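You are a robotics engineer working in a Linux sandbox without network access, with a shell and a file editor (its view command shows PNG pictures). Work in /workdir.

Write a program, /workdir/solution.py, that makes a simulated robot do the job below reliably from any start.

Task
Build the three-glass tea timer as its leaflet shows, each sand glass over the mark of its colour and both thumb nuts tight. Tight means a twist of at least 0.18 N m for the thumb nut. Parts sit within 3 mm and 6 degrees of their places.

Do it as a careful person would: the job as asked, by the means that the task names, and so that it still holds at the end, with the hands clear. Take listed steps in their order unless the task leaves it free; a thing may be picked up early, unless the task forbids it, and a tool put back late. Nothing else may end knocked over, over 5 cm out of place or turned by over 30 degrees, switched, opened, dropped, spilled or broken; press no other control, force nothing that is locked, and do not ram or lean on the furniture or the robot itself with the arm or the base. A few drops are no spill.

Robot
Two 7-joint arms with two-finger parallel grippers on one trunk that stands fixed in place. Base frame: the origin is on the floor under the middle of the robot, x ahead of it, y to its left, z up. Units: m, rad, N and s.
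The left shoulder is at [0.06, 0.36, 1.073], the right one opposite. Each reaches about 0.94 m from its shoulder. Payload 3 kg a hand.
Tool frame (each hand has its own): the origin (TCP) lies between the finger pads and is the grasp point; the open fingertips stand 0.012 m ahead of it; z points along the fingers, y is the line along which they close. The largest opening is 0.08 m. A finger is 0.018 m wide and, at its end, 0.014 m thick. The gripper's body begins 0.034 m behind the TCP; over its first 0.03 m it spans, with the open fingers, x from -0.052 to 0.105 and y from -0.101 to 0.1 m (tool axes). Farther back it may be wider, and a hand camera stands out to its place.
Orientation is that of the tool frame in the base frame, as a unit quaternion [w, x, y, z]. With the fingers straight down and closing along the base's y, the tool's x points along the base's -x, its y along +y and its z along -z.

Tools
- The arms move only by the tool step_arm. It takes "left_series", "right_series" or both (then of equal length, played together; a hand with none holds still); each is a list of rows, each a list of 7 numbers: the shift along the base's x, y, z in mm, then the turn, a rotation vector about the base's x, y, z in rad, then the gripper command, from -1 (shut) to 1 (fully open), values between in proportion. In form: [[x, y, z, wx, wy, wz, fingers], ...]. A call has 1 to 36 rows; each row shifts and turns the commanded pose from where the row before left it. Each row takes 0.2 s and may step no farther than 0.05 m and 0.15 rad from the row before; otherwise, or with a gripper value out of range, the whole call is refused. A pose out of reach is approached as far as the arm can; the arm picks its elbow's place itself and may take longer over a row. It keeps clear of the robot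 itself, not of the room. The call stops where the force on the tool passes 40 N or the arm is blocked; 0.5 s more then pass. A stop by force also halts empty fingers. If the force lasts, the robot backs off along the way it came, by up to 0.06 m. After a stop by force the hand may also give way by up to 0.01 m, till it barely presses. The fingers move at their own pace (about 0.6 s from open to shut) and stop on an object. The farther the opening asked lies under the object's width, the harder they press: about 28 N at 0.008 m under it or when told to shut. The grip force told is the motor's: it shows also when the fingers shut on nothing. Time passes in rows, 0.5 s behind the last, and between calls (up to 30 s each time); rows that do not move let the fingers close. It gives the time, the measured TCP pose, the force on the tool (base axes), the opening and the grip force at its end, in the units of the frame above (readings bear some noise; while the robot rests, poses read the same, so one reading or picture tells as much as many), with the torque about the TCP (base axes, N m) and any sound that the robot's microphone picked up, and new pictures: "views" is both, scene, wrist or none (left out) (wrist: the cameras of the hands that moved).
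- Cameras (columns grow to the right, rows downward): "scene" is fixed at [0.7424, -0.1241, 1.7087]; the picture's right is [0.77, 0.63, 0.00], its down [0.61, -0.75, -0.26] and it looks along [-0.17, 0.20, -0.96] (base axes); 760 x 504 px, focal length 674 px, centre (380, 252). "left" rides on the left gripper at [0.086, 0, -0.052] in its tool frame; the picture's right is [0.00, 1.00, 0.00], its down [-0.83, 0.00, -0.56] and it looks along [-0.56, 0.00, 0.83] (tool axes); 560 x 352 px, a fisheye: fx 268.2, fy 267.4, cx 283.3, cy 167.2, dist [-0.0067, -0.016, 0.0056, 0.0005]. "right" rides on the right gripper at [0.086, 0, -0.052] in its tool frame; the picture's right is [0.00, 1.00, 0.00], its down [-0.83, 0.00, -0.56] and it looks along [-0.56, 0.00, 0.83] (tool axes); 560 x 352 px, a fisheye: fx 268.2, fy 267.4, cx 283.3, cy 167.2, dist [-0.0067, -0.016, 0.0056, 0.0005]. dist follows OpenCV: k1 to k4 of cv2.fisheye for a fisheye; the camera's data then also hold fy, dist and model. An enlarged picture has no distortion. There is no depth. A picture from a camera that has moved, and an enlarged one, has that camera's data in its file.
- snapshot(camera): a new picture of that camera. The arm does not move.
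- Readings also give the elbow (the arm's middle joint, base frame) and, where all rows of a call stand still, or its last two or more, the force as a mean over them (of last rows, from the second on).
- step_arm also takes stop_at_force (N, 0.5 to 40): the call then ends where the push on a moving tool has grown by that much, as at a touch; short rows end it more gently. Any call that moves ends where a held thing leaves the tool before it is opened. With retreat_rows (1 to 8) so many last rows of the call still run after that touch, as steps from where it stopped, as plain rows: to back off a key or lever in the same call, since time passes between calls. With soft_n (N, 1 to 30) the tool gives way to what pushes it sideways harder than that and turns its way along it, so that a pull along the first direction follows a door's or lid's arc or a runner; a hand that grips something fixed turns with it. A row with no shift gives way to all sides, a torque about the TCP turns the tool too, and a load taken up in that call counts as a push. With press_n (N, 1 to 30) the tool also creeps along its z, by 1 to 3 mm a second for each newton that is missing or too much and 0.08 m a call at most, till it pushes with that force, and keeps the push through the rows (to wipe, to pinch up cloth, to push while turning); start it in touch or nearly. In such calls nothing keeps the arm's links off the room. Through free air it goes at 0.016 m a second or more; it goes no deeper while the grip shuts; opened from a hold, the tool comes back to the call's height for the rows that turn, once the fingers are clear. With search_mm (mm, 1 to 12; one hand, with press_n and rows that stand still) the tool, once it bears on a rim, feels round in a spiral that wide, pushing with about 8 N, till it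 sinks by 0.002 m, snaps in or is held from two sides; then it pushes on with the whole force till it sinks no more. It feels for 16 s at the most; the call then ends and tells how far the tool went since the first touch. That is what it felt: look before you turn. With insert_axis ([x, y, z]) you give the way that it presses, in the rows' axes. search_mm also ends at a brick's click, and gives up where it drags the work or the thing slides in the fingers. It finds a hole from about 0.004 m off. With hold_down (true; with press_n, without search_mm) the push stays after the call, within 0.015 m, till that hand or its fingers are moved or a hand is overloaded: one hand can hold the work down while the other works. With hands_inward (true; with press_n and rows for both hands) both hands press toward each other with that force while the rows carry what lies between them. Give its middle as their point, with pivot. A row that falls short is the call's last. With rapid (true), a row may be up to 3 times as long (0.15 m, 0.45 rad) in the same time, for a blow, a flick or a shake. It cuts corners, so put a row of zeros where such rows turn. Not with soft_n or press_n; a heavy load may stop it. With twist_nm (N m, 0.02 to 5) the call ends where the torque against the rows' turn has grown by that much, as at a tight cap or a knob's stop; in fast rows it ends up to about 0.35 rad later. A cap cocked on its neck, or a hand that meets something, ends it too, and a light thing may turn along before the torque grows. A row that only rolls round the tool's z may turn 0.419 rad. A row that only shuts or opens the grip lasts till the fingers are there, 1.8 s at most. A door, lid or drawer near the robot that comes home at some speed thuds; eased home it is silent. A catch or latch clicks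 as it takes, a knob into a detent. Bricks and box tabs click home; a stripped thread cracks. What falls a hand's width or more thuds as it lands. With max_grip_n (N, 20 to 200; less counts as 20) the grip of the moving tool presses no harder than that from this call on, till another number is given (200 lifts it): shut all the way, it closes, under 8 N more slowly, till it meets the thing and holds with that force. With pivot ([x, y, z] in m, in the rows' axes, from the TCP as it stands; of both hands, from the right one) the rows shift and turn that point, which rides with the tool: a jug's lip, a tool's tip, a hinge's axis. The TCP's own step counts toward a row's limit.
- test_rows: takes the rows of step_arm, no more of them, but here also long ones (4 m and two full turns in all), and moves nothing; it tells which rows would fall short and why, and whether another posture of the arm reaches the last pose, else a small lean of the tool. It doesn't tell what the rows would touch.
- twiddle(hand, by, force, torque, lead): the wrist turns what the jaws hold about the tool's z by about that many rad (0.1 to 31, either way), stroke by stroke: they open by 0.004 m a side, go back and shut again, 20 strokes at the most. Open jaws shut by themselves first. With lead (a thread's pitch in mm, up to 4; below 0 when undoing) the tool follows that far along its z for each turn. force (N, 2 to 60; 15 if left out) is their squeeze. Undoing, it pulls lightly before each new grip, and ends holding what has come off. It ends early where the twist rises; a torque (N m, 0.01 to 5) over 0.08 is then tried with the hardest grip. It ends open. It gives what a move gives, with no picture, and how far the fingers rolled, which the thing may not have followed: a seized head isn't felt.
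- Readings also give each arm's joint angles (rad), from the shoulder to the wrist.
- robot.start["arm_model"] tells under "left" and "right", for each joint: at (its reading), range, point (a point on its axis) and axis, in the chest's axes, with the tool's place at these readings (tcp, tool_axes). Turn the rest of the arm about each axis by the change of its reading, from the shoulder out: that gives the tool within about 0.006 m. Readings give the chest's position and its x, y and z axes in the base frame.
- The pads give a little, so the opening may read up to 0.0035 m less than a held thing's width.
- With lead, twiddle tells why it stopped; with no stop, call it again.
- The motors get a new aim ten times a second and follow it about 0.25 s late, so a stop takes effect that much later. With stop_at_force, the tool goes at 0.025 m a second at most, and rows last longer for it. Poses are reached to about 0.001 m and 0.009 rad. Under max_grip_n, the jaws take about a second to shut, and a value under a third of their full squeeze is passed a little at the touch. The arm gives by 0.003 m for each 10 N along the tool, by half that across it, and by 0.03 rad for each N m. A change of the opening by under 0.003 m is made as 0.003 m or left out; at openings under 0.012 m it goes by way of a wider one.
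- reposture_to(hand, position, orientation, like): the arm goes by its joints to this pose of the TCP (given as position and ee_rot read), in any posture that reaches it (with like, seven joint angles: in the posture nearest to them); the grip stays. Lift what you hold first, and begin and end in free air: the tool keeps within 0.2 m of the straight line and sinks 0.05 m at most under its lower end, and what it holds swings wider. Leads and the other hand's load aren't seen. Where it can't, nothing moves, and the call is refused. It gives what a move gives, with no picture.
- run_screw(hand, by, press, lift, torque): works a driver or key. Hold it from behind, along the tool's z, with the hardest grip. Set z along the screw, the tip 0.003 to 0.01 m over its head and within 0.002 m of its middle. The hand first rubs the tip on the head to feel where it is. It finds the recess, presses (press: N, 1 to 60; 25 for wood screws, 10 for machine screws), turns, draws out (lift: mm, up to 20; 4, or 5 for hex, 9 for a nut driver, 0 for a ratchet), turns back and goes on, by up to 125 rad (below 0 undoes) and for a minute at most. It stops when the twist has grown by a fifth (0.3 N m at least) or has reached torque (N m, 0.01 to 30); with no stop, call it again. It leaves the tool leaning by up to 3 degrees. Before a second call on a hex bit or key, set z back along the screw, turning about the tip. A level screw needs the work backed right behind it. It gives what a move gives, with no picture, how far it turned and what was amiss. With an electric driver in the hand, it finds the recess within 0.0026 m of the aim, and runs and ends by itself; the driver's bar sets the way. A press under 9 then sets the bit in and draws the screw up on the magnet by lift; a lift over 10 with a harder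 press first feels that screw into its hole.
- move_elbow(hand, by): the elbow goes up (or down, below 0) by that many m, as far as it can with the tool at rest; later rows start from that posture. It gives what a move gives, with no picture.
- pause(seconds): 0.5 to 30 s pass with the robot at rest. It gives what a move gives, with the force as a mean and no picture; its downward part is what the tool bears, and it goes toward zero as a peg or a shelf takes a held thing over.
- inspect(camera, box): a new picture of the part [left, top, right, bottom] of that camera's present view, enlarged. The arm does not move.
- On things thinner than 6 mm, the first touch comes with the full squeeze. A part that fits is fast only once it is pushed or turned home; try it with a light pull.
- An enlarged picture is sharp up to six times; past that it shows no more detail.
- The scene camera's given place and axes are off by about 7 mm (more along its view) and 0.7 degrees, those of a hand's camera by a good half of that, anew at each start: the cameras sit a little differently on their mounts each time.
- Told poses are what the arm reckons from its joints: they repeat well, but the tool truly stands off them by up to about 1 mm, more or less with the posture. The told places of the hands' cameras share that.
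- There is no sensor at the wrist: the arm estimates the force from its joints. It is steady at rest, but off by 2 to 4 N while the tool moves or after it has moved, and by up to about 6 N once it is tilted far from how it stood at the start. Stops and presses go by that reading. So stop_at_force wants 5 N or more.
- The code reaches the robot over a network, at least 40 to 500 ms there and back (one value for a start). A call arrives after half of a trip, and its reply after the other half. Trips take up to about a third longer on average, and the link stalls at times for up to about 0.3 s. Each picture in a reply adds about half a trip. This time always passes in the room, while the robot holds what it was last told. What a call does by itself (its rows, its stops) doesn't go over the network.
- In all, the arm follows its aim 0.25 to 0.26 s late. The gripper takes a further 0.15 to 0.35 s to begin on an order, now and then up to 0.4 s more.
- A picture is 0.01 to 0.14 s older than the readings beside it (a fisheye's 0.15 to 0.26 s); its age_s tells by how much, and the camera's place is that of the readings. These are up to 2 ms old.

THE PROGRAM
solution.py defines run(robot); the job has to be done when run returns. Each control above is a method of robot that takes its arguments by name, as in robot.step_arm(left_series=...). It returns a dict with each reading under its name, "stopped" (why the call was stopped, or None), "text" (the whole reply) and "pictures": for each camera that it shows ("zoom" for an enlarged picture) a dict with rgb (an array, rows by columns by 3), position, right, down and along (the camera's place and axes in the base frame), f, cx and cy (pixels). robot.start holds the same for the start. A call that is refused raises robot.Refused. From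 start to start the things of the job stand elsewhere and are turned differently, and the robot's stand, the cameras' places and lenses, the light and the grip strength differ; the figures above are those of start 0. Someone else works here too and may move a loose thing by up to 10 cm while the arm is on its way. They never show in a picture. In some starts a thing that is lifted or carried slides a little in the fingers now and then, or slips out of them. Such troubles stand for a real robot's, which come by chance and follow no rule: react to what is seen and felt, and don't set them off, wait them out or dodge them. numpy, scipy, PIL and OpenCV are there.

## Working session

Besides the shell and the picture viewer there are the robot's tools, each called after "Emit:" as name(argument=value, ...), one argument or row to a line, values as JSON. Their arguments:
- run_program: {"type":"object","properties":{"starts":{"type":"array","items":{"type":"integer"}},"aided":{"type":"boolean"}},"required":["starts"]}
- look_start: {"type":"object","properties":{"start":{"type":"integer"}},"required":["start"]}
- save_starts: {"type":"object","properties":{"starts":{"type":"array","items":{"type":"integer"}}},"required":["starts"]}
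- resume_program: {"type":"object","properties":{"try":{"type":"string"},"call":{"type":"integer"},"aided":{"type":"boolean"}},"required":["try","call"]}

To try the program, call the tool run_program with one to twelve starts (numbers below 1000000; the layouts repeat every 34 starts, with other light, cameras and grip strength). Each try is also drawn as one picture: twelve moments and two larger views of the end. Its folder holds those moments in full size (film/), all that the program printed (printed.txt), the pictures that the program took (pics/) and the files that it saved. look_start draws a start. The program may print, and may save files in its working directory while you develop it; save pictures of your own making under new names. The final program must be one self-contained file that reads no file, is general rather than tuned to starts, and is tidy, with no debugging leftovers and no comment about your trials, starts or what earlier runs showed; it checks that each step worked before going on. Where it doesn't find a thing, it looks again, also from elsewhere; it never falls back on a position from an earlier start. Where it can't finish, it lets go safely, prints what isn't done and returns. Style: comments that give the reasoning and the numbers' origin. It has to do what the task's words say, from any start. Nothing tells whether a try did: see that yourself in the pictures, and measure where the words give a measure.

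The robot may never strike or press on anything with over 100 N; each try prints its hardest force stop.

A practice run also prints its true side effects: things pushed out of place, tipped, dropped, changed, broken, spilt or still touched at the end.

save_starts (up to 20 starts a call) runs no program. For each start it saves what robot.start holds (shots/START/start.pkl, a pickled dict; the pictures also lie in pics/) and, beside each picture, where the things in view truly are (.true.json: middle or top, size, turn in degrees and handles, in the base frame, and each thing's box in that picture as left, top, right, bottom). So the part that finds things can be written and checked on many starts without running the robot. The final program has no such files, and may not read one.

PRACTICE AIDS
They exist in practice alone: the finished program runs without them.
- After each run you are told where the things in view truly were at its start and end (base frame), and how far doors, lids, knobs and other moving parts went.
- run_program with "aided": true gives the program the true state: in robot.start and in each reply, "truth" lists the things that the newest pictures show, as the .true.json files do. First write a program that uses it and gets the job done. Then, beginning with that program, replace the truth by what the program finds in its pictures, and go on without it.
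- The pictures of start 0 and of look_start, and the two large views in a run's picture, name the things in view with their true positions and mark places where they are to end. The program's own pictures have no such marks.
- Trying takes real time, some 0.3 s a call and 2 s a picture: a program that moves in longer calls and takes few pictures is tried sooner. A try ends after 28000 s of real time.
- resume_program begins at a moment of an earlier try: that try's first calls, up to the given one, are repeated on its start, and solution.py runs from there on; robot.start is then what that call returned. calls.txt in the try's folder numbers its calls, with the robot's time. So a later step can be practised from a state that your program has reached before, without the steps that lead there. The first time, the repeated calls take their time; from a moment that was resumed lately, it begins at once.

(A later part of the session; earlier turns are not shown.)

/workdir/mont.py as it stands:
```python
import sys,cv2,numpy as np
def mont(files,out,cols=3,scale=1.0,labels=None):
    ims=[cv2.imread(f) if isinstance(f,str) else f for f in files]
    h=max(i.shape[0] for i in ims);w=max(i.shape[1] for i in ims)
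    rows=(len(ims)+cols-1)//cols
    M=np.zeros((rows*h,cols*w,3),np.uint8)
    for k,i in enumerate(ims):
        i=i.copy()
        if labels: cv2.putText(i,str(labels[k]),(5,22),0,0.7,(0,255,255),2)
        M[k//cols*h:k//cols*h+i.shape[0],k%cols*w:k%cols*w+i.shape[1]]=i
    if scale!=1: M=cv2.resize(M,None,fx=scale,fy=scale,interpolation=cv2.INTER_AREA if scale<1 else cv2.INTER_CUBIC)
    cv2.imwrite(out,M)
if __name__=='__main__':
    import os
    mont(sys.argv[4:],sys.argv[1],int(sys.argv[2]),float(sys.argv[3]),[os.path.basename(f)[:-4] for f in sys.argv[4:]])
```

View /workdir/tmp/a.png

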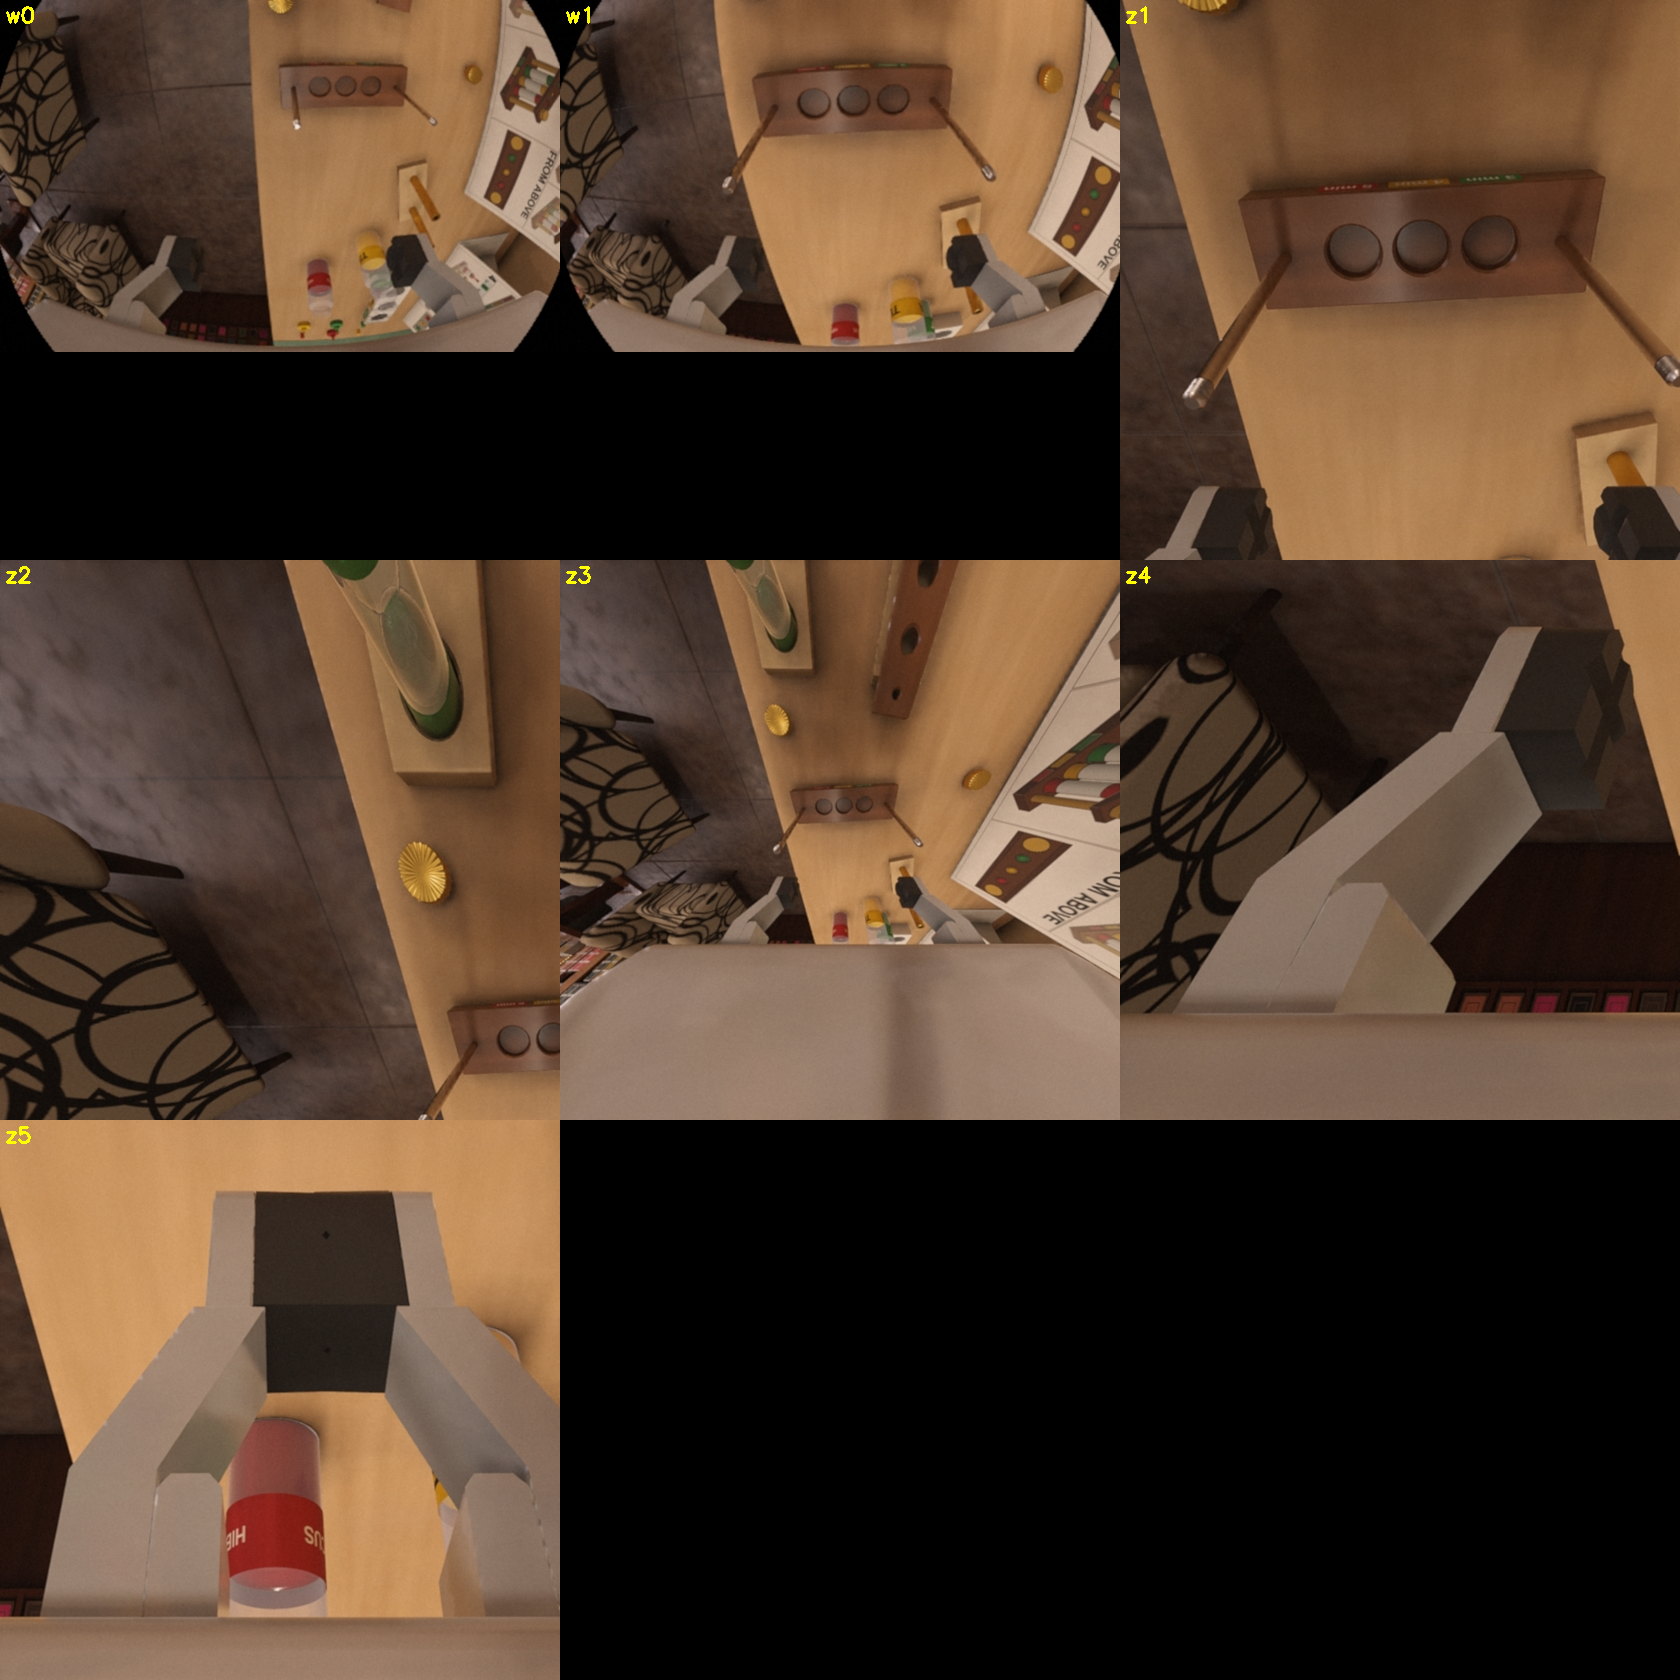

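```bash
cd /workdir; cat > solution.py <<'E'
import numpy as np, cv2, time
from scipy.spatial.transform import Rotation as Rot
def run(robot):
    st={'r':robot.start}
    def pose(h):
        r=st['r']; q=r[h+'_ee_rot']
        return np.array(r[h+'_position']),Rot.from_quat([q[1],q[2],q[3],q[0]])
    def down(yaw): return Rot.from_euler('z',yaw,degrees=True)*Rot.from_quat([0,1,0,0])
    def rows_to(h,p,R,g=1):
        p0,R0=pose(h); d=np.array(p)-p0; w=(R*R0.inv()).as_rotvec()
        n=int(max(1,np.ceil(np.linalg.norm(d)/0.04),np.ceil(np.linalg.norm(w)/0.12)))
        return [[float(a) for a in list(d/n*1000)+list(w/n)+[g]]]*n
    h='right'
    P=np.array([0.62,-0.05,1.0]);R=down(0)
    def show(tag):
        p1,R1=pose(h); r=st['r']
        print(tag,r['t'],np.round((p1-P)*1000,2),np.round((R1*R.inv()).as_rotvec()*1000,1),r[h+'_wrist_force'],r[h+'_joint angles'])
    def step(rows,tag):
        st['r']=robot.step_arm(right_series=rows); show(tag)
    def pause(s=0.5):
        st['r']=robot.pause(seconds=s); show('   pause')
    t0=time.time()
    step(rows_to(h,P,R),'go'); pause(); pause(); pause(2)
    for k in range(3): step([[0,0,0,0,0,0,1]],'zero'); pause()
    for k in range(6): step([[0.3,0,0,0,0,0,1]],'x+.3'); pause()
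    for k in range(6): step([[-0.3,0,0,0,0,0,1]],'x-.3'); pause()
    for k in range(4): step([[0,0.5,0,0,0,0,1]],'y+.5'); pause()
    for k in range(4): step([[0,-0.5,0,0,0,0,1]],'y-.5'); pause()
    for k in range(4): step([[0,0,0,0.003,0,0,1]],'rx+3'); pause()
    for k in range(4): step([[0,0,0,-0.003,0,0,1]],'rx-3'); pause()
    for k in range(4): step([[0,0,-2,0,0,0,1]]*5,'z-10'); pause()
    print(time.time()-t0)
    step(rows_to(h,P,R),'go')
    for z,tilt in [(0.74,0),(0.74,20),(0.74,30),(0.74,40),(0.82,0),(0.82,20),(0.82,35),(0.82,50),(0.82,60)]:
        az=np.radians(16)
        p=np.array([0.06+0.95*np.cos(az),-0.36+0.95*np.sin(az),z])
        RR=Rot.from_euler('z',az)*Rot.from_euler('y',-tilt,degrees=True)*down(0)
        for d in np.arange(0.78,0.93,0.005):
            p=np.array([0.06+d*np.cos(az),-0.36+d*np.sin(az),z])
            p0,R0=pose(h)
            row=[float(a) for a in list((p-p0)*1000)+list((RR*R0.inv()).as_rotvec())+[1]]
            t=robot.test_rows(right_series=[row])['text']
            if 'short' in t:
                print(z,tilt,round(d,3),t); break
            last=t
    print(last, time.time()-t0)
E
```

```text
(no output)
```

Emit:
run_program(
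  starts=[0],
  aided=true,
)

```text
start 0: the program ran to its end; ended at 97 s after 248 calls; force stops 0; side effects: none; picture: runs/005_start0/film.png
truly, at the start (base frame, m): timer base middle [0.623, 0.018, 0.793], turned -87.0 degrees; green sand glass middle [0.46, -0.039, 0.787], turned 0.0 degrees; yellow sand glass middle [0.328, -0.038, 0.787], turned 0.0 degrees; red sand glass middle [0.394, -0.039, 0.787], turned 0.0 degrees; timer pillar middle [0.768, 0.149, 0.787], turned 16.0 degrees; timer pillar middle [0.835, 0.168, 0.787], turned 16.0 degrees; timer top bar middle [0.441, 0.078, 0.751], turned -8.0 degrees; thumb nut middle [0.587, 0.211, 0.738], turned 86.0 degrees; thumb nut middle [0.523, -0.06, 0.738], turned -147.0 degrees; leaflet middle [0.592, 0.36, 0.863], turned 5.0 degrees; peg board middle [0.801, 0.159, 0.747], turned 16.0 degrees; ribbed rest middle [0.441, 0.078, 0.738], turned -8.0 degrees; small tea syrup bottle middle [0.92, 0.102, 0.79], turned 0.0 degrees
truly, at the end (base frame, m): timer base middle [0.623, 0.018, 0.793], turned -87.0 degrees; green sand glass middle [0.46, -0.039, 0.787], turned 0.0 degrees; yellow sand glass middle [0.328, -0.038, 0.787], turned 0.0 degrees; red sand glass middle [0.394, -0.039, 0.787], turned 0.0 degrees; timer pillar middle [0.768, 0.149, 0.787], turned 16.0 degrees; timer pillar middle [0.835, 0.168, 0.787], turned 16.0 degrees; timer top bar middle [0.441, 0.078, 0.751], turned -8.0 degrees; thumb nut middle [0.587, 0.211, 0.738], turned 86.0 degrees; thumb nut middle [0.523, -0.06, 0.738], turned -147.0 degrees; leaflet middle [0.592, 0.36, 0.863], turned 5.0 degrees; ribbed rest middle [0.441, 0.078, 0.738], turned -8.0 degrees; sand glass rack middle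 [0.394, -0.039, 0.738], turned 0.0 degrees; peg board middle [0.801, 0.159, 0.747], turned 16.0 degrees; small tea syrup bottle middle [0.92, 0.102, 0.79], turned 0.0 degrees; small hibiscus syrup bottle middle [1.0, 0.012, 0.79], turned 0.0 degrees
 [-0.2, -0.5, 2.2] [0.333, 0.358, 0.19, 1.805, -0.08, 0.984, 0.559]
z-10 70.5 [  0.3   0.4 -20.6] [ 0.  0. -2.] [0.2, -0.3, 2.1] [0.335, 0.372, 0.19, 1.813, -0.084, 0.963, 0.56]
   pause 71.6 [  0.3   0.4 -20.2] [ 0. -2. -2.] [0.2, -0.3, 2.0] [0.335, 0.372, 0.19, 1.813, -0.084, 0.963, 0.56]
z-10 73.2 [  0.2   0.6 -29.7] [ 0. -2. -2.] [0.2, -0.3, 2.2] [0.335, 0.384, 0.188, 1.822, -0.087, 0.944, 0.562]
   pause 74.3 [  0.1   0.5 -29.7] [ 0. -2. -2.] [0.1, -0.3, 2.3] [0.335, 0.382, 0.188, 1.822, -0.087, 0.944, 0.562]
z-10 76.0 [ -0.6   0.  -40.2] [ 0.  0. -2.] [0.7, -0.3, 2.1] [0.337, 0.394, 0.187, 1.833, -0.091, 0.922, 0.565]
   pause 77.1 [ -0.6   0.1 -39.9] [ 0. -2. -2.] [0.6, -0.3, 2.1] [0.337, 0.394, 0.187, 1.833, -0.089, 0.922, 0.564]
73.34172487258911
go 77.9 [ 0.8  0.4 -0.8] [ 0.  0. -2.] [0.8, 0.1, -0.3] [0.333, 0.349, 0.192, 1.794, -0.077, 1.005, 0.557]
0.74 0 0.8 right hand would fall short: row 1 (row 1: the arm is stretched; short by 0.005 m and 0.0 rad; no clear posture reaches the last pose from here; it does with the tool turned by [0.14, -0.506, 0.0] rad about the base axes)
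0.74 20 0.86 right hand would fall short: row 1 (row 1: the arm is stretched; short by 0.011 m and 0.017 rad; no clear posture reaches the last pose from here)
0.74 30 0.875 right hand would fall short: row 1 (row 1: the arm is stretched; short by 0.005 m and 0.0 rad; no clear posture reaches the last pose from here)
0.74 40 0.89 right hand would fall short: row 1 (row 1: the arm is stretched; short by 0.01 m and 0.017 rad; no clear posture reaches the last pose from here)
0.82 0 0.81 right hand would fall short: row 1 (row 1: the arm is stretched; short by 0.005 m and 0.0 rad; no clear posture reaches the last pose from here; it does with the tool turned by [0.454, -0.244, 0.0] rad about the base axes)
0.82 20 0.875 right hand would fall short: row 1 (row 1: the arm is stretched; short by 0.011 m and 0.017 rad; no clear posture reaches the last pose from here)
0.82 35 0.905 right hand would fall short: row 1 (row 1: the arm is stretched; short by 0.009 m and 0.017 rad; no clear posture reaches the last pose from here)
0.82 50 0.915 right hand would fall short: row 1 (row 1: the arm is stretched; short by 0.005 m and 0.017 rad; no clear posture reaches the last pose from here)
0.82 60 0.91 right hand would fall short: row 1 (row 1: the arm is stretched; short by 0.003 m and 0.0 rad; no clear posture reaches the last pose from here)
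every row is in reach 123.2803156375885
```

```bash
cd /workdir; cat runs/$(ls runs | tail -1)/printed.txt
```

```text
go 1.8 [-0.5 -0.2  0.4] [-2.  0. -2.] [0.0, -1.0, 2.2] [0.333, 0.347, 0.192, 1.794, -0.079, 1.009, 0.559]
   pause 2.9 [-0.5  0.1  0.3] [ 0.  0. -2.] [0.2, -0.9, 1.9] [0.333, 0.346, 0.192, 1.796, -0.077, 1.007, 0.557]
   pause 4.0 [-0.5  0.1  0.3] [ 0. -2. -2.] [0.2, -0.9, 1.8] [0.333, 0.346, 0.192, 1.796, -0.077, 1.007, 0.557]
   pause 6.6 [-0.5  0.1  0.3] [ 0.  0. -2.] [0.2, -0.9, 1.8] [0.333, 0.346, 0.192, 1.796, -0.077, 1.007, 0.557]
zero 7.5 [-0.5  0.   0.3] [ 0.  0. -2.] [0.3, -0.9, 1.9] [0.333, 0.346, 0.192, 1.796, -0.077, 1.007, 0.557]
   pause 8.6 [-0.5  0.1  0.3] [ 0.  0. -2.] [0.4, -0.9, 1.9] [0.333, 0.346, 0.192, 1.796, -0.077, 1.007, 0.557]
zero 9.4 [-0.5  0.1  0.3] [ 0.  0. -2.] [0.3, -0.9, 1.8] [0.333, 0.346, 0.192, 1.796, -0.077, 1.007, 0.557]
   pause 10.5 [-0.5  0.   0.3] [ 0.  0. -2.] [0.2, -0.9, 1.8] [0.333, 0.346, 0.192, 1.796, -0.077, 1.007, 0.557]
zero 11.3 [-0.5  0.1  0.3] [ 0.  0. -2.] [0.3, -0.9, 1.9] [0.333, 0.346, 0.192, 1.796, -0.077, 1.007, 0.557]
   pause 12.4 [-0.5  0.1  0.3] [ 0.  0. -2.] [0.3, -0.9, 1.9] [0.333, 0.346, 0.192, 1.796, -0.077, 1.007, 0.557]
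x+.3 13.2 [-0.5  0.1  0.3] [ 0.  0. -2.] [0.3, -1.0, 1.9] [0.333, 0.346, 0.192, 1.796, -0.077, 1.007, 0.557]
   pause 14.3 [-0.5  0.   0.3] [ 0.  0. -2.] [0.4, -0.9, 1.9] [0.333, 0.346, 0.192, 1.796, -0.077, 1.007, 0.557]
x+.3 15.2 [0.9 0.  0.5] [ 0.  0. -2.] [0.1, -0.6, 2.0] [0.332, 0.349, 0.192, 1.791, -0.077, 1.009, 0.555]
   pause 16.3 [0.9 0.1 0.5] [ 0.  0. -2.] [0.1, -0.5, 2.0] [0.332, 0.349, 0.192, 1.791, -0.077, 1.009, 0.555]
x+.3 17.1 [0.9 0.1 0.5] [ 0.  0. -2.] [0.1, -0.5, 2.0] [0.332, 0.349, 0.192, 1.791, -0.077, 1.009, 0.555]
   pause 18.2 [0.9 0.1 0.5] [ 0.  0. -2.] [0.1, -0.5, 2.0] [0.332, 0.349, 0.192, 1.791, -0.077, 1.009, 0.555]
x+.3 19.0 [0.9 0.1 0.5] [ 0.  0. -2.] [0.1, -0.6, 2.0] [0.332, 0.349, 0.192, 1.791, -0.077, 1.009, 0.555]
   pause 20.1 [0.9 0.1 0.5] [ 0.  0. -2.] [0.1, -0.5, 2.1] [0.332, 0.349, 0.192, 1.791, -0.077, 1.009, 0.555]
x+.3 20.9 [0.9 0.1 0.5] [ 0.  0. -2.] [0.1, -0.6, 2.0] [0.332, 0.349, 0.192, 1.791, -0.077, 1.009, 0.555]
   pause 22.1 [0.9 0.1 0.5] [ 0.  0. -2.] [0.1, -0.5, 2.0] [0.332, 0.349, 0.192, 1.791, -0.077, 1.009, 0.555]
x+.3 22.9 [1.6 0.7 0.3] [ 0.  0. -2.] [-0.1, -0.8, 2.0] [0.333, 0.353, 0.192, 1.785, -0.079, 1.011, 0.557]
   pause 24.0 [1.7 0.7 0.3] [ 0.  0. -2.] [-0.1, -0.8, 2.0] [0.333, 0.353, 0.192, 1.787, -0.079, 1.009, 0.557]
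x-.3 24.8 [1.7 0.7 0.3] [ 0.  0. -2.] [0.0, -0.8, 2.1] [0.333, 0.353, 0.192, 1.787, -0.079, 1.009, 0.557]
   pause 25.9 [1.7 0.7 0.3] [ 0.  0. -2.] [0.0, -0.8, 2.0] [0.333, 0.353, 0.192, 1.787, -0.079, 1.009, 0.557]
x-.3 26.7 [ 0.7 -0.1  0.4] [ 0. -2. -2.] [0.1, -0.1, 1.7] [0.332, 0.349, 0.192, 1.791, -0.077, 1.007, 0.555]
   pause 27.8 [0.7 0.  0.3] [ 0.  0. -2.] [0.0, -0.2, 1.6] [0.332, 0.349, 0.192, 1.791, -0.077, 1.009, 0.555]
x-.3 28.6 [0.7 0.  0.3] [ 0.  0. -2.] [0.0, -0.2, 1.6] [0.332, 0.349, 0.192, 1.791, -0.077, 1.009, 0.555]
   pause 29.7 [0.7 0.  0.3] [ 0.  0. -2.] [0.1, -0.2, 1.7] [0.332, 0.349, 0.192, 1.791, -0.077, 1.009, 0.555]
x-.3 30.5 [0.7 0.  0.3] [ 0.  0. -2.] [0.1, -0.2, 1.7] [0.332, 0.349, 0.192, 1.791, -0.077, 1.009, 0.555]
   pause 31.6 [0.7 0.  0.3] [ 0.  0. -2.] [0.2, -0.2, 1.6] [0.332, 0.349, 0.192, 1.791, -0.077, 1.009, 0.555]
x-.3 32.5 [0.2 1.  0.4] [ 0.  0. -2.] [0.3, -0.5, 1.6] [0.333, 0.349, 0.192, 1.792, -0.077, 1.007, 0.557]
   pause 33.6 [0.3 0.9 0.4] [ 0. -2. -2.] [0.3, -0.5, 1.6] [0.333, 0.349, 0.192, 1.792, -0.077, 1.007, 0.557]
x-.3 34.4 [-0.6  0.1  0.2] [ 0. -2. -2.] [0.8, -0.4, 1.5] [0.333, 0.346, 0.192, 1.796, -0.077, 1.005, 0.557]
   pause 35.5 [-0.7  0.1  0.2] [ 0.  0. -2.] [0.8, -0.4, 1.6] [0.333, 0.346, 0.192, 1.796, -0.077, 1.005, 0.557]
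y+.5 36.3 [-0.7  0.1  0.2] [ 0.  0. -2.] [0.7, -0.4, 1.6] [0.333, 0.346, 0.192, 1.796, -0.077, 1.005, 0.557]
   pause 37.4 [-0.7  0.1  0.2] [ 0.  0. -2.] [0.8, -0.4, 1.6] [0.333, 0.346, 0.192, 1.796, -0.077, 1.005, 0.557]
y+.5 38.2 [-0.3  1.7  0. ] [ 0.  0. -2.] [0.6, -0.7, 1.3] [0.335, 0.349, 0.194, 1.792, -0.077, 1.007, 0.559]
   pause 39.3 [-0.2  1.7  0.2] [ 0. -2. -2.] [0.7, -0.8, 1.3] [0.335, 0.349, 0.194, 1.792, -0.077, 1.007, 0.559]
y+.5 40.1 [-0.3  1.7  0.2] [ 0.  0. -2.] [0.6, -0.8, 1.3] [0.335, 0.349, 0.194, 1.792, -0.077, 1.007, 0.559]
   pause 41.3 [-0.2  1.7  0.2] [ 0.  0. -2.] [0.6, -0.8, 1.3] [0.335, 0.349, 0.194, 1.792, -0.077, 1.007, 0.559]
y+.5 42.1 [-0.2  1.7  0.2] [ 0.  0. -2.] [0.6, -0.8, 1.3] [0.335, 0.349, 0.194, 1.792, -0.077, 1.007, 0.559]
   pause 43.2 [-0.2  1.7  0.2] [ 0.  0. -2.] [0.6, -0.8, 1.3] [0.335, 0.349, 0.194, 1.792, -0.077, 1.007, 0.559]
y-.5 44.0 [-0.2  1.6  0.2] [ 0.  0. -2.] [0.6, -0.8, 1.3] [0.335, 0.349, 0.194, 1.792, -0.077, 1.007, 0.559]
   pause 45.1 [-0.2  1.7  0.2] [ 0.  0. -2.] [0.6, -0.9, 1.3] [0.335, 0.349, 0.194, 1.792, -0.077, 1.007, 0.559]
y-.5 45.9 [-0.2  1.6  0.2] [ 0.  0. -2.] [0.6, -0.8, 1.3] [0.335, 0.349, 0.194, 1.792, -0.077, 1.007, 0.559]
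   pause 47.0 [-0.2  1.7  0.2] [ 0.  0. -2.] [0.6, -0.8, 1.4] [0.335, 0.349, 0.194, 1.792, -0.077, 1.007, 0.559]
y-.5 47.8 [-0.2  1.6  0.2] [ 0.  0. -2.] [0.5, -0.8, 1.3] [0.335, 0.349, 0.194, 1.792, -0.077, 1.007, 0.559]
   pause 49.0 [-0.2  1.7  0.2] [ 0.  0. -2.] [0.6, -0.7, 1.3] [0.335, 0.349, 0.194, 1.792, -0.077, 1.007, 0.559]
y-.5 49.8 [-0.4  0.3  0.3] [ 0. -2. -2.] [0.5, -0.1, 1.3] [0.333, 0.346, 0.192, 1.796, -0.077, 1.005, 0.557]
   pause 50.9 [-0.4  0.3  0.3] [ 0.  0. -2.] [0.5, 0.0, 1.3] [0.333, 0.346, 0.192, 1.796, -0.077, 1.007, 0.557]
rx+3 51.7 [-0.4  0.4  0.3] [ 0.  0. -2.] [0.5, -0.1, 1.3] [0.333, 0.346, 0.192, 1.796, -0.077, 1.007, 0.557]
   pause 52.8 [-0.4  0.3  0.3] [ 0.  0. -2.] [0.5, 0.0, 1.3] [0.333, 0.346, 0.192, 1.796, -0.077, 1.007, 0.557]
rx+3 53.6 [-0.2  0.1  0.4] [ 6.  4. -2.] [0.8, -0.3, 1.2] [0.328, 0.347, 0.194, 1.794, -0.068, 1.009, 0.55]
   pause 54.7 [-0.3  0.3  0.3] [ 6.  6. -2.] [0.6, -0.1, 1.1] [0.328, 0.347, 0.194, 1.794, -0.068, 1.009, 0.55]
rx+3 55.5 [-0.3  0.3  0.3] [ 6.  6. -2.] [0.6, -0.1, 1.2] [0.328, 0.347, 0.194, 1.794, -0.068, 1.009, 0.55]
   pause 56.6 [-0.3  0.3  0.3] [ 6.  6. -2.] [0.6, 0.0, 1.1] [0.328, 0.347, 0.194, 1.794, -0.068, 1.009, 0.55]
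rx+3 57.4 [-0.2  0.3  0.1] [12. -2. -2.] [0.2, -0.1, 0.8] [0.328, 0.342, 0.195, 1.803, -0.066, 0.995, 0.548]
   pause 58.5 [-0.2  0.4  0.1] [12. -2. -2.] [0.0, -0.2, 0.8] [0.328, 0.344, 0.195, 1.803, -0.066, 0.995, 0.548]
rx-3 59.3 [-0.2  0.4  0.1] [12. -2. -2.] [0.0, -0.1, 0.8] [0.328, 0.344, 0.195, 1.803, -0.066, 0.995, 0.548]
   pause 60.5 [-0.2  0.4  0.1] [12. -2. -2.] [0.0, -0.1, 0.8] [0.328, 0.344, 0.195, 1.803, -0.066, 0.995, 0.548]
rx-3 61.2 [-0.1  0.4  0.1] [ 6.  6. -2.] [0.0, -0.1, 0.7] [0.33, 0.347, 0.194, 1.792, -0.068, 1.009, 0.55]
   pause 62.4 [-0.1  0.4  0.1] [ 6.  6. -2.] [0.0, -0.1, 0.7] [0.328, 0.347, 0.194, 1.794, -0.068, 1.009, 0.55]
rx-3 63.2 [-0.1  0.4  0.1] [ 6.  6. -2.] [0.0, -0.1, 0.7] [0.328, 0.347, 0.194, 1.794, -0.068, 1.009, 0.55]
   pause 64.3 [-0.1  0.4  0.1] [ 6.  6. -2.] [-0.1, -0.2, 0.7] [0.328, 0.347, 0.194, 1.794, -0.068, 1.009, 0.55]
rx-3 65.1 [-0.2  0.5  0.1] [ 0. -2. -2.] [0.1, 0.0, 0.8] [0.333, 0.347, 0.192, 1.794, -0.077, 1.005, 0.557]
   pause 66.2 [-0.2  0.5  0.1] [ 0. -2. -2.] [0.1, 0.0, 0.8] [0.333, 0.347, 0.192, 1.794, -0.077, 1.005, 0.557]
z-10 67.8 [ -0.3   0.4 -10.2] [ 0.  0. -2.] [-0.3, -0.4, 2.1] [0.333, 0.358, 0.19, 1.805, -0.08, 0.984, 0.559]
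   pause 68.9 [ -0.2   0.4 -10. ] [ 0. -2. -2.] [-0.2, -0.5, 2.2] [0.333, 0.358, 0.19, 1.805, -0.08, 0.984, 0.559]
z-10 70.5 [  0.3   0.4 -20.6] [ 0.  0. -2.] [0.2, -0.3, 2.1] [0.335, 0.372, 0.19, 1.813, -0.084, 0.963, 0.56]
   pause 71.6 [  0.3   0.4 -20.2] [ 0. -2. -2.] [0.2, -0.3, 2.0] [0.335, 0.372, 0.19, 1.813, -0.084, 0.963, 0.56]
z-10 73.2 [  0.2   0.6 -29.7] [ 0. -2. -2.] [0.2, -0.3, 2.2] [0.335, 0.384, 0.188, 1.822, -0.087, 0.944, 0.562]
   pause 74.3 [  0.1   0.5 -29.7] [ 0. -2. -2.] [0.1, -0.3, 2.3] [0.335, 0.382, 0.188, 1.822, -0.087, 0.944, 0.562]
z-10 76.0 [ -0.6   0.  -40.2] [ 0.  0. -2.] [0.7, -0.3, 2.1] [0.337, 0.394, 0.187, 1.833, -0.091, 0.922, 0.565]
   pause 77.1 [ -0.6   0.1 -39.9] [ 0. -2. -2.] [0.6, -0.3, 2.1] [0.337, 0.394, 0.187, 1.833, -0.089, 0.922, 0.564]
73.34172487258911
go 77.9 [ 0.8  0.4 -0.8] [ 0.  0. -2.] [0.8, 0.1, -0.3] [0.333, 0.349, 0.192, 1.794, -0.077, 1.005, 0.557]
0.74 0 0.8 right hand would fall short: row 1 (row 1: the arm is stretched; short by 0.005 m and 0.0 rad; no clear posture reaches the last pose from here; it does with the tool turned by [0.14, -0.506, 0.0] rad about the base axes)
0.74 20 0.86 right hand would fall short: row 1 (row 1: the arm is stretched; short by 0.011 m and 0.017 rad; no clear posture reaches the last pose from here)
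0.74 30 0.875 right hand would fall short: row 1 (row 1: the arm is stretched; short by 0.005 m and 0.0 rad; no clear posture reaches the last pose from here)
0.74 40 0.89 right hand would fall short: row 1 (row 1: the arm is stretched; short by 0.01 m and 0.017 rad; no clear posture reaches the last pose from here)
0.82 0 0.81 right hand would fall short: row 1 (row 1: the arm is stretched; short by 0.005 m and 0.0 rad; no clear posture reaches the last pose from here; it does with the tool turned by [0.454, -0.244, 0.0] rad about the base axes)
0.82 20 0.875 right hand would fall short: row 1 (row 1: the arm is stretched; short by 0.011 m and 0.017 rad; no clear posture reaches the last pose from here)
0.82 35 0.905 right hand would fall short: row 1 (row 1: the arm is stretched; short by 0.009 m and 0.017 rad; no clear posture reaches the last pose from here)
0.82 50 0.915 right hand would fall short: row 1 (row 1: the arm is stretched; short by 0.005 m and 0.017 rad; no clear posture reaches the last pose from here)
0.82 60 0.91 right hand would fall short: row 1 (row 1: the arm is stretched; short by 0.003 m and 0.0 rad; no clear posture reaches the last pose from here)
every row is in reach 123.2803156375885
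```

```bash
cd /workdir; mkdir -p dev; cat > dev/lib0.py <<'E'
import numpy as np, cv2, time, pickle
from scipy.spatial.transform import Rotation as Rot
np.set_printoptions(suppress=True,linewidth=200)
DOWN=np.diag([-1.,1,-1])
def hand_R(yaw,tilt=0):
    return Rot.from_euler('ZY',[yaw,-tilt],degrees=True).as_matrix()@DOWN
class X:
    def __init__(s,robot):
        s.robot=robot; s.st=dict(robot.start); s.truth={}; s.upd(robot.start); s.g={'left':1,'right':1}; s.pics={}
    def upd(s,r):
        s.st.update(r); s.last=r
        if r.get('truth'):
            n={}
            for t in r['truth']: n.setdefault(t['name'],[]).append(t)
            s.truth.update(n)
        return r
    def pose(s,h):
        q=s.st[h+'_ee_rot']
        return np.array(s.st[h+'_position']),Rot.from_quat([q[1],q[2],q[3],q[0]]).as_matrix()
    def go(s,h,p=None,R=None,g=None,step=0.04,quiet=False,**k):
        p0,R0=s.pose(h)
        if p is None: p=p0
        if R is None: R=R0
        if g is not None: s.g[h]=g
        d=np.array(p)-p0; w=Rot.from_matrix(R@R0.T).as_rotvec()
        n=int(max(1,np.ceil(np.linalg.norm(d)/step),np.ceil(np.linalg.norm(w)/0.12)))
        rows=[[float(a) for a in list(d/n*1000)+list(w/n)+[s.g[h]]]]*n
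        r=s.upd(s.robot.step_arm(**{h+'_series':rows},**k))
        p1,R1=s.pose(h)
        if not quiet: print('go',r['t'],r['stopped'],'at',p1,'err',np.round((p1-p)*1000,1),np.round(Rot.from_matrix(R1@R.T).as_rotvec()*1000),'F',r[h+'_wrist_force'],'w',r[h+'_width'],r[h+'_grip_force'],s.extra(r))
        return r
    def extra(s,r):
        return [l for l in r['text'].split('\n') if not (l.startswith(('t:','left_','right_','chest')) or 'joints allow' in l)]
    def rows(s,h,rows,**k):
        s.g[h]=rows[-1][6]
        r=s.upd(s.robot.step_arm(**{h+'_series':[[float(a) for a in x] for x in rows]},**k)); s.show(h,r); return r
    def show(s,h,r):
        print('   ',r['t'],r['stopped'],'at',r[h+'_position'],r[h+'_ee_rot'],'F',r[h+'_wrist_force'],'M',r[h+'_moment'],'w',r[h+'_width'],r[h+'_grip_force'],s.extra(r))
    def grip(s,h,width,**k):
        return s.rows(h,[[0,0,0,0,0,0,width/0.04-1]],**k)
    def fine(s,h,p,R,n=4,tol=0.0004):
        for i in range(n):
            s.go(h,p,R,quiet=True)
            p1,R1=s.pose(h)
            if np.linalg.norm((p1-p)[:2])<tol and np.linalg.norm(Rot.from_matrix(R1@R.T).as_rotvec())<0.004: break
        print('fine',i,np.round((p1-p)*1000,1),np.round(Rot.from_matrix(R1@R.T).as_rotvec()*1000))
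    def pause(s,t=0.5): return s.upd(s.robot.pause(seconds=t))
    def zoom(s,cam,box,name):
        r=s.upd(s.robot.inspect(camera=cam,box=box)); p=r['pictures']['zoom']
        cv2.imwrite(name+'.png',p['rgb'][:,:,::-1]); return p
    def snap(s,cam,name):
        r=s.upd(s.robot.snapshot(camera=cam)); p=r['pictures'][cam]
        cv2.imwrite(name+'.png',p['rgb'][:,:,::-1]); return p
    def scene_zoom(s,P,name,half=0.06):
        c=s.robot.start['pictures'].get('scene') or s.scene
        d=np.array(P)-c['position']; z=d@c['along']; u=c['cx']+c['f']*(d@c['right'])/z; v=c['cy']+c['f']*(d@c['down'])/z; r=half*c['f']/z
        return s.zoom('scene',[int(u-1.5*r),int(v-r),int(u+1.5*r),int(v+r)],name)
    def T(s,name):
        print('   truth',[(t['name'],t['centre'],t['yaw'],t['tilt']) for t in s.truth[name]]); return s.truth[name]
E
cat > dev/e1.py <<'E'
def run(robot):
    x=X(robot); h='right'
    B=x.T('timer base')[0]; a=np.radians(B['yaw']); u=np.array([np.cos(a),np.sin(a),0]); c=np.array(B['centre'])
    x.go('left',[0.35,0.45,1.15])
    pil=sorted(x.T('timer pillar'),key=lambda t:t['centre'][0])
    p=np.array(pil[0]['centre']); p[2]=0.824
    R=hand_R(20,10)
    x.go(h,p+[0,0,0.12],R,g=0)
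    x.fine(h,p+[0,0,0.04],R); x.pause()
    x.zoom(h,[213,110,353,250],'a_pre')
    x.fine(h,p,R); x.pause()
    x.zoom(h,[213,170,353,310],'b_at')
    x.grip(h,0)
    x.zoom(h,[183,120,383,320],'c_held')
    x.go(h,p+[0,0,0.04],R,step=0.01)
    x.go(h,p+[0,0,0.13],R)
    x.zoom(h,[183,120,383,320],'d_held')
    x.T('timer pillar')
    rod=min([c+0.062*u,c-0.062*u],key=lambda q:q[0]); rod[2]=0.856
    R=hand_R(60,10)
    x.go(h,rod+[0,0,0.082+0.02],R)
    x.fine(h,rod+[0,0,0.082+0.006],R); x.pause()
    x.zoom(h,[183,100,383,300],'e_over')
    x.zoom(h,[253,120,313,180],'f_over')
    x.scene_zoom(rod,'g_scene',0.03)
    x.T('timer pillar')
E
cat dev/lib0.py dev/e1.py > solution.py; cat > last.sh <<'E'
#!/bin/bash
# print the latest run folder
ls -d /workdir/runs/* | tail -${1:-1}
E
chmod +x last.sh
```

```text
(no output)
```

Emit:
run_program(
  starts=[8],
  aided=true,
)

```text
start 8: the program ran to its end; ended at 23 s after 28 calls; force stops 0; side effects: none; picture: runs/006_start8/film.png
truly, at the start (base frame, m): timer base middle [0.563, 0.066, 0.793], turned -110.0 degrees; green sand glass middle [0.442, -0.041, 0.787], turned -11.0 degrees; yellow sand glass middle [0.313, -0.016, 0.787], turned -11.0 degrees; red sand glass middle [0.377, -0.029, 0.787], turned -11.0 degrees; timer pillar middle [0.738, 0.094, 0.787], turned 11.0 degrees; timer pillar middle [0.807, 0.107, 0.787], turned 11.0 degrees; timer top bar middle [0.368, 0.139, 0.751], turned -7.0 degrees; thumb nut middle [0.65, 0.013, 0.738], turned -108.0 degrees; thumb nut middle [0.624, 0.19, 0.738], turned -71.0 degrees; leaflet middle [0.549, 0.341, 0.863], turned 5.0 degrees; sand glass rack middle [0.377, -0.029, 0.738], turned -11.0 degrees; ribbed rest middle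 [0.368, 0.139, 0.738], turned -7.0 degrees; peg board middle [0.773, 0.1, 0.747], turned 11.0 degrees
truly, at the end (base frame, m): timer base middle [0.563, 0.066, 0.793], turned -110.0 degrees; green sand glass middle [0.442, -0.041, 0.787], turned -11.0 degrees; yellow sand glass middle [0.313, -0.016, 0.787], turned -11.0 degrees; red sand glass middle [0.377, -0.029, 0.787], turned -11.0 degrees; timer pillar middle [0.739, 0.094, 0.787], turned 22.0 degrees; timer pillar middle [0.807, 0.107, 0.787], turned 11.0 degrees; timer top bar middle [0.368, 0.139, 0.751], turned -7.0 degrees; thumb nut middle [0.65, 0.013, 0.738], turned -108.0 degrees; thumb nut middle [0.624, 0.19, 0.738], turned -71.0 degrees; sand glass rack middle [0.377, -0.029, 0.738], turned -11.0 degrees; ribbed rest middle [0.368, 0.139, 0.738], turned -7.0 degrees; peg board middle [0.773, 0.101, 0.747], turned 11.0 degrees; leaflet middle [0.549, 0.341, 0.863], turned 5.0 degrees; small tea syrup bottle middle [0.92, 0.102, 0.79], turned 0.0 degrees
   truth [('timer base', [0.563, 0.066, 0.793], -110.0, 0)]
go 2.0 None at [0.3496 0.4507 1.15  ] err [-0.4  0.7  0. ] [-4. -4. -2.] F [-0.5, -0.9, -2.1] w 0.08 0.0 []
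   truth [('timer pillar', [0.738, 0.094, 0.787], 11.0, 0), ('timer pillar', [0.807, 0.107, 0.787], 11.0, 0)]
go 4.3 None at [0.7383 0.0939 0.9436] err [ 0.3 -0.1 -0.4] [-3.  3. -2.] F [-1.1, 0.8, -0.6] w 0.04 0.0 []
fine 3 [-0.6  0.2  0.4] [-1. -0.  4.]
fine 3 [ 0.   0.4 -0.3] [4. 6. 5.]
    14.3 None at [0.7382, 0.0942, 0.8238] [0.083, -0.175, 0.981, 0.018] F [-0.9, -0.4, -1.8] M [0.12, -0.23, -0.16] w 0.0145 43.6 []
go 15.9 stopped in row 5 (right hand): the held thing left the tool; the commanded pose is now the measured one at [0.7379 0.0944 0.8645] err [-0.1  0.4  0.5] [-0. -2.  4.] F [-0.8, 0.1, -1.9] w 0.0 33.2 ['stopped in row 5 (right hand): the held thing left the tool; the commanded pose is now the measured one']
go 17.0 None at [0.7378 0.094  0.9529] err [-0.2  0.  -1.1] [-3. -1.  4.] F [0.4, 0.6, -1.4] w 0.0 33.4 []
   truth [('timer pillar', [0.739, 0.094, 0.787], 22.0, 0), ('timer pillar', [0.807, 0.107, 0.787], 11.0, 0)]
go 19.1 None at [0.5414 0.0075 0.9587] err [-0.4 -0.2  0.7] [2. 2. 3.] F [0.2, 1.2, -0.7] w 0.0 33.0 []
fine 3 [ 0.1 -0.  -0.4] [-0.  6. -0.]
   truth [('timer pillar', [0.739, 0.094, 0.787], 22.0, 0), ('timer pillar', [0.807, 0.107, 0.787], 11.0, 0)]
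```

```bash
cd $(/workdir/last.sh); cat printed.txt;  python3 ../../mont.py ../../tmp/a.png 3 0.9 [a-z]_*.png
```

```text
   truth [('timer base', [0.563, 0.066, 0.793], -110.0, 0)]
go 2.0 None at [0.3496 0.4507 1.15  ] err [-0.4  0.7  0. ] [-4. -4. -2.] F [-0.5, -0.9, -2.1] w 0.08 0.0 []
   truth [('timer pillar', [0.738, 0.094, 0.787], 11.0, 0), ('timer pillar', [0.807, 0.107, 0.787], 11.0, 0)]
go 4.3 None at [0.7383 0.0939 0.9436] err [ 0.3 -0.1 -0.4] [-3.  3. -2.] F [-1.1, 0.8, -0.6] w 0.04 0.0 []
fine 3 [-0.6  0.2  0.4] [-1. -0.  4.]
fine 3 [ 0.   0.4 -0.3] [4. 6. 5.]
    14.3 None at [0.7382, 0.0942, 0.8238] [0.083, -0.175, 0.981, 0.018] F [-0.9, -0.4, -1.8] M [0.12, -0.23, -0.16] w 0.0145 43.6 []
go 15.9 stopped in row 5 (right hand): the held thing left the tool; the commanded pose is now the measured one at [0.7379 0.0944 0.8645] err [-0.1  0.4  0.5] [-0. -2.  4.] F [-0.8, 0.1, -1.9] w 0.0 33.2 ['stopped in row 5 (right hand): the held thing left the tool; the commanded pose is now the measured one']
go 17.0 None at [0.7378 0.094  0.9529] err [-0.2  0.  -1.1] [-3. -1.  4.] F [0.4, 0.6, -1.4] w 0.0 33.4 []
   truth [('timer pillar', [0.739, 0.094, 0.787], 22.0, 0), ('timer pillar', [0.807, 0.107, 0.787], 11.0, 0)]
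go 19.1 None at [0.5414 0.0075 0.9587] err [-0.4 -0.2  0.7] [2. 2. 3.] F [0.2, 1.2, -0.7] w 0.0 33.0 []
fine 3 [ 0.1 -0.  -0.4] [-0.  6. -0.]
   truth [('timer pillar', [0.739, 0.094, 0.787], 22.0, 0), ('timer pillar', [0.807, 0.107, 0.787], 11.0, 0)]
```

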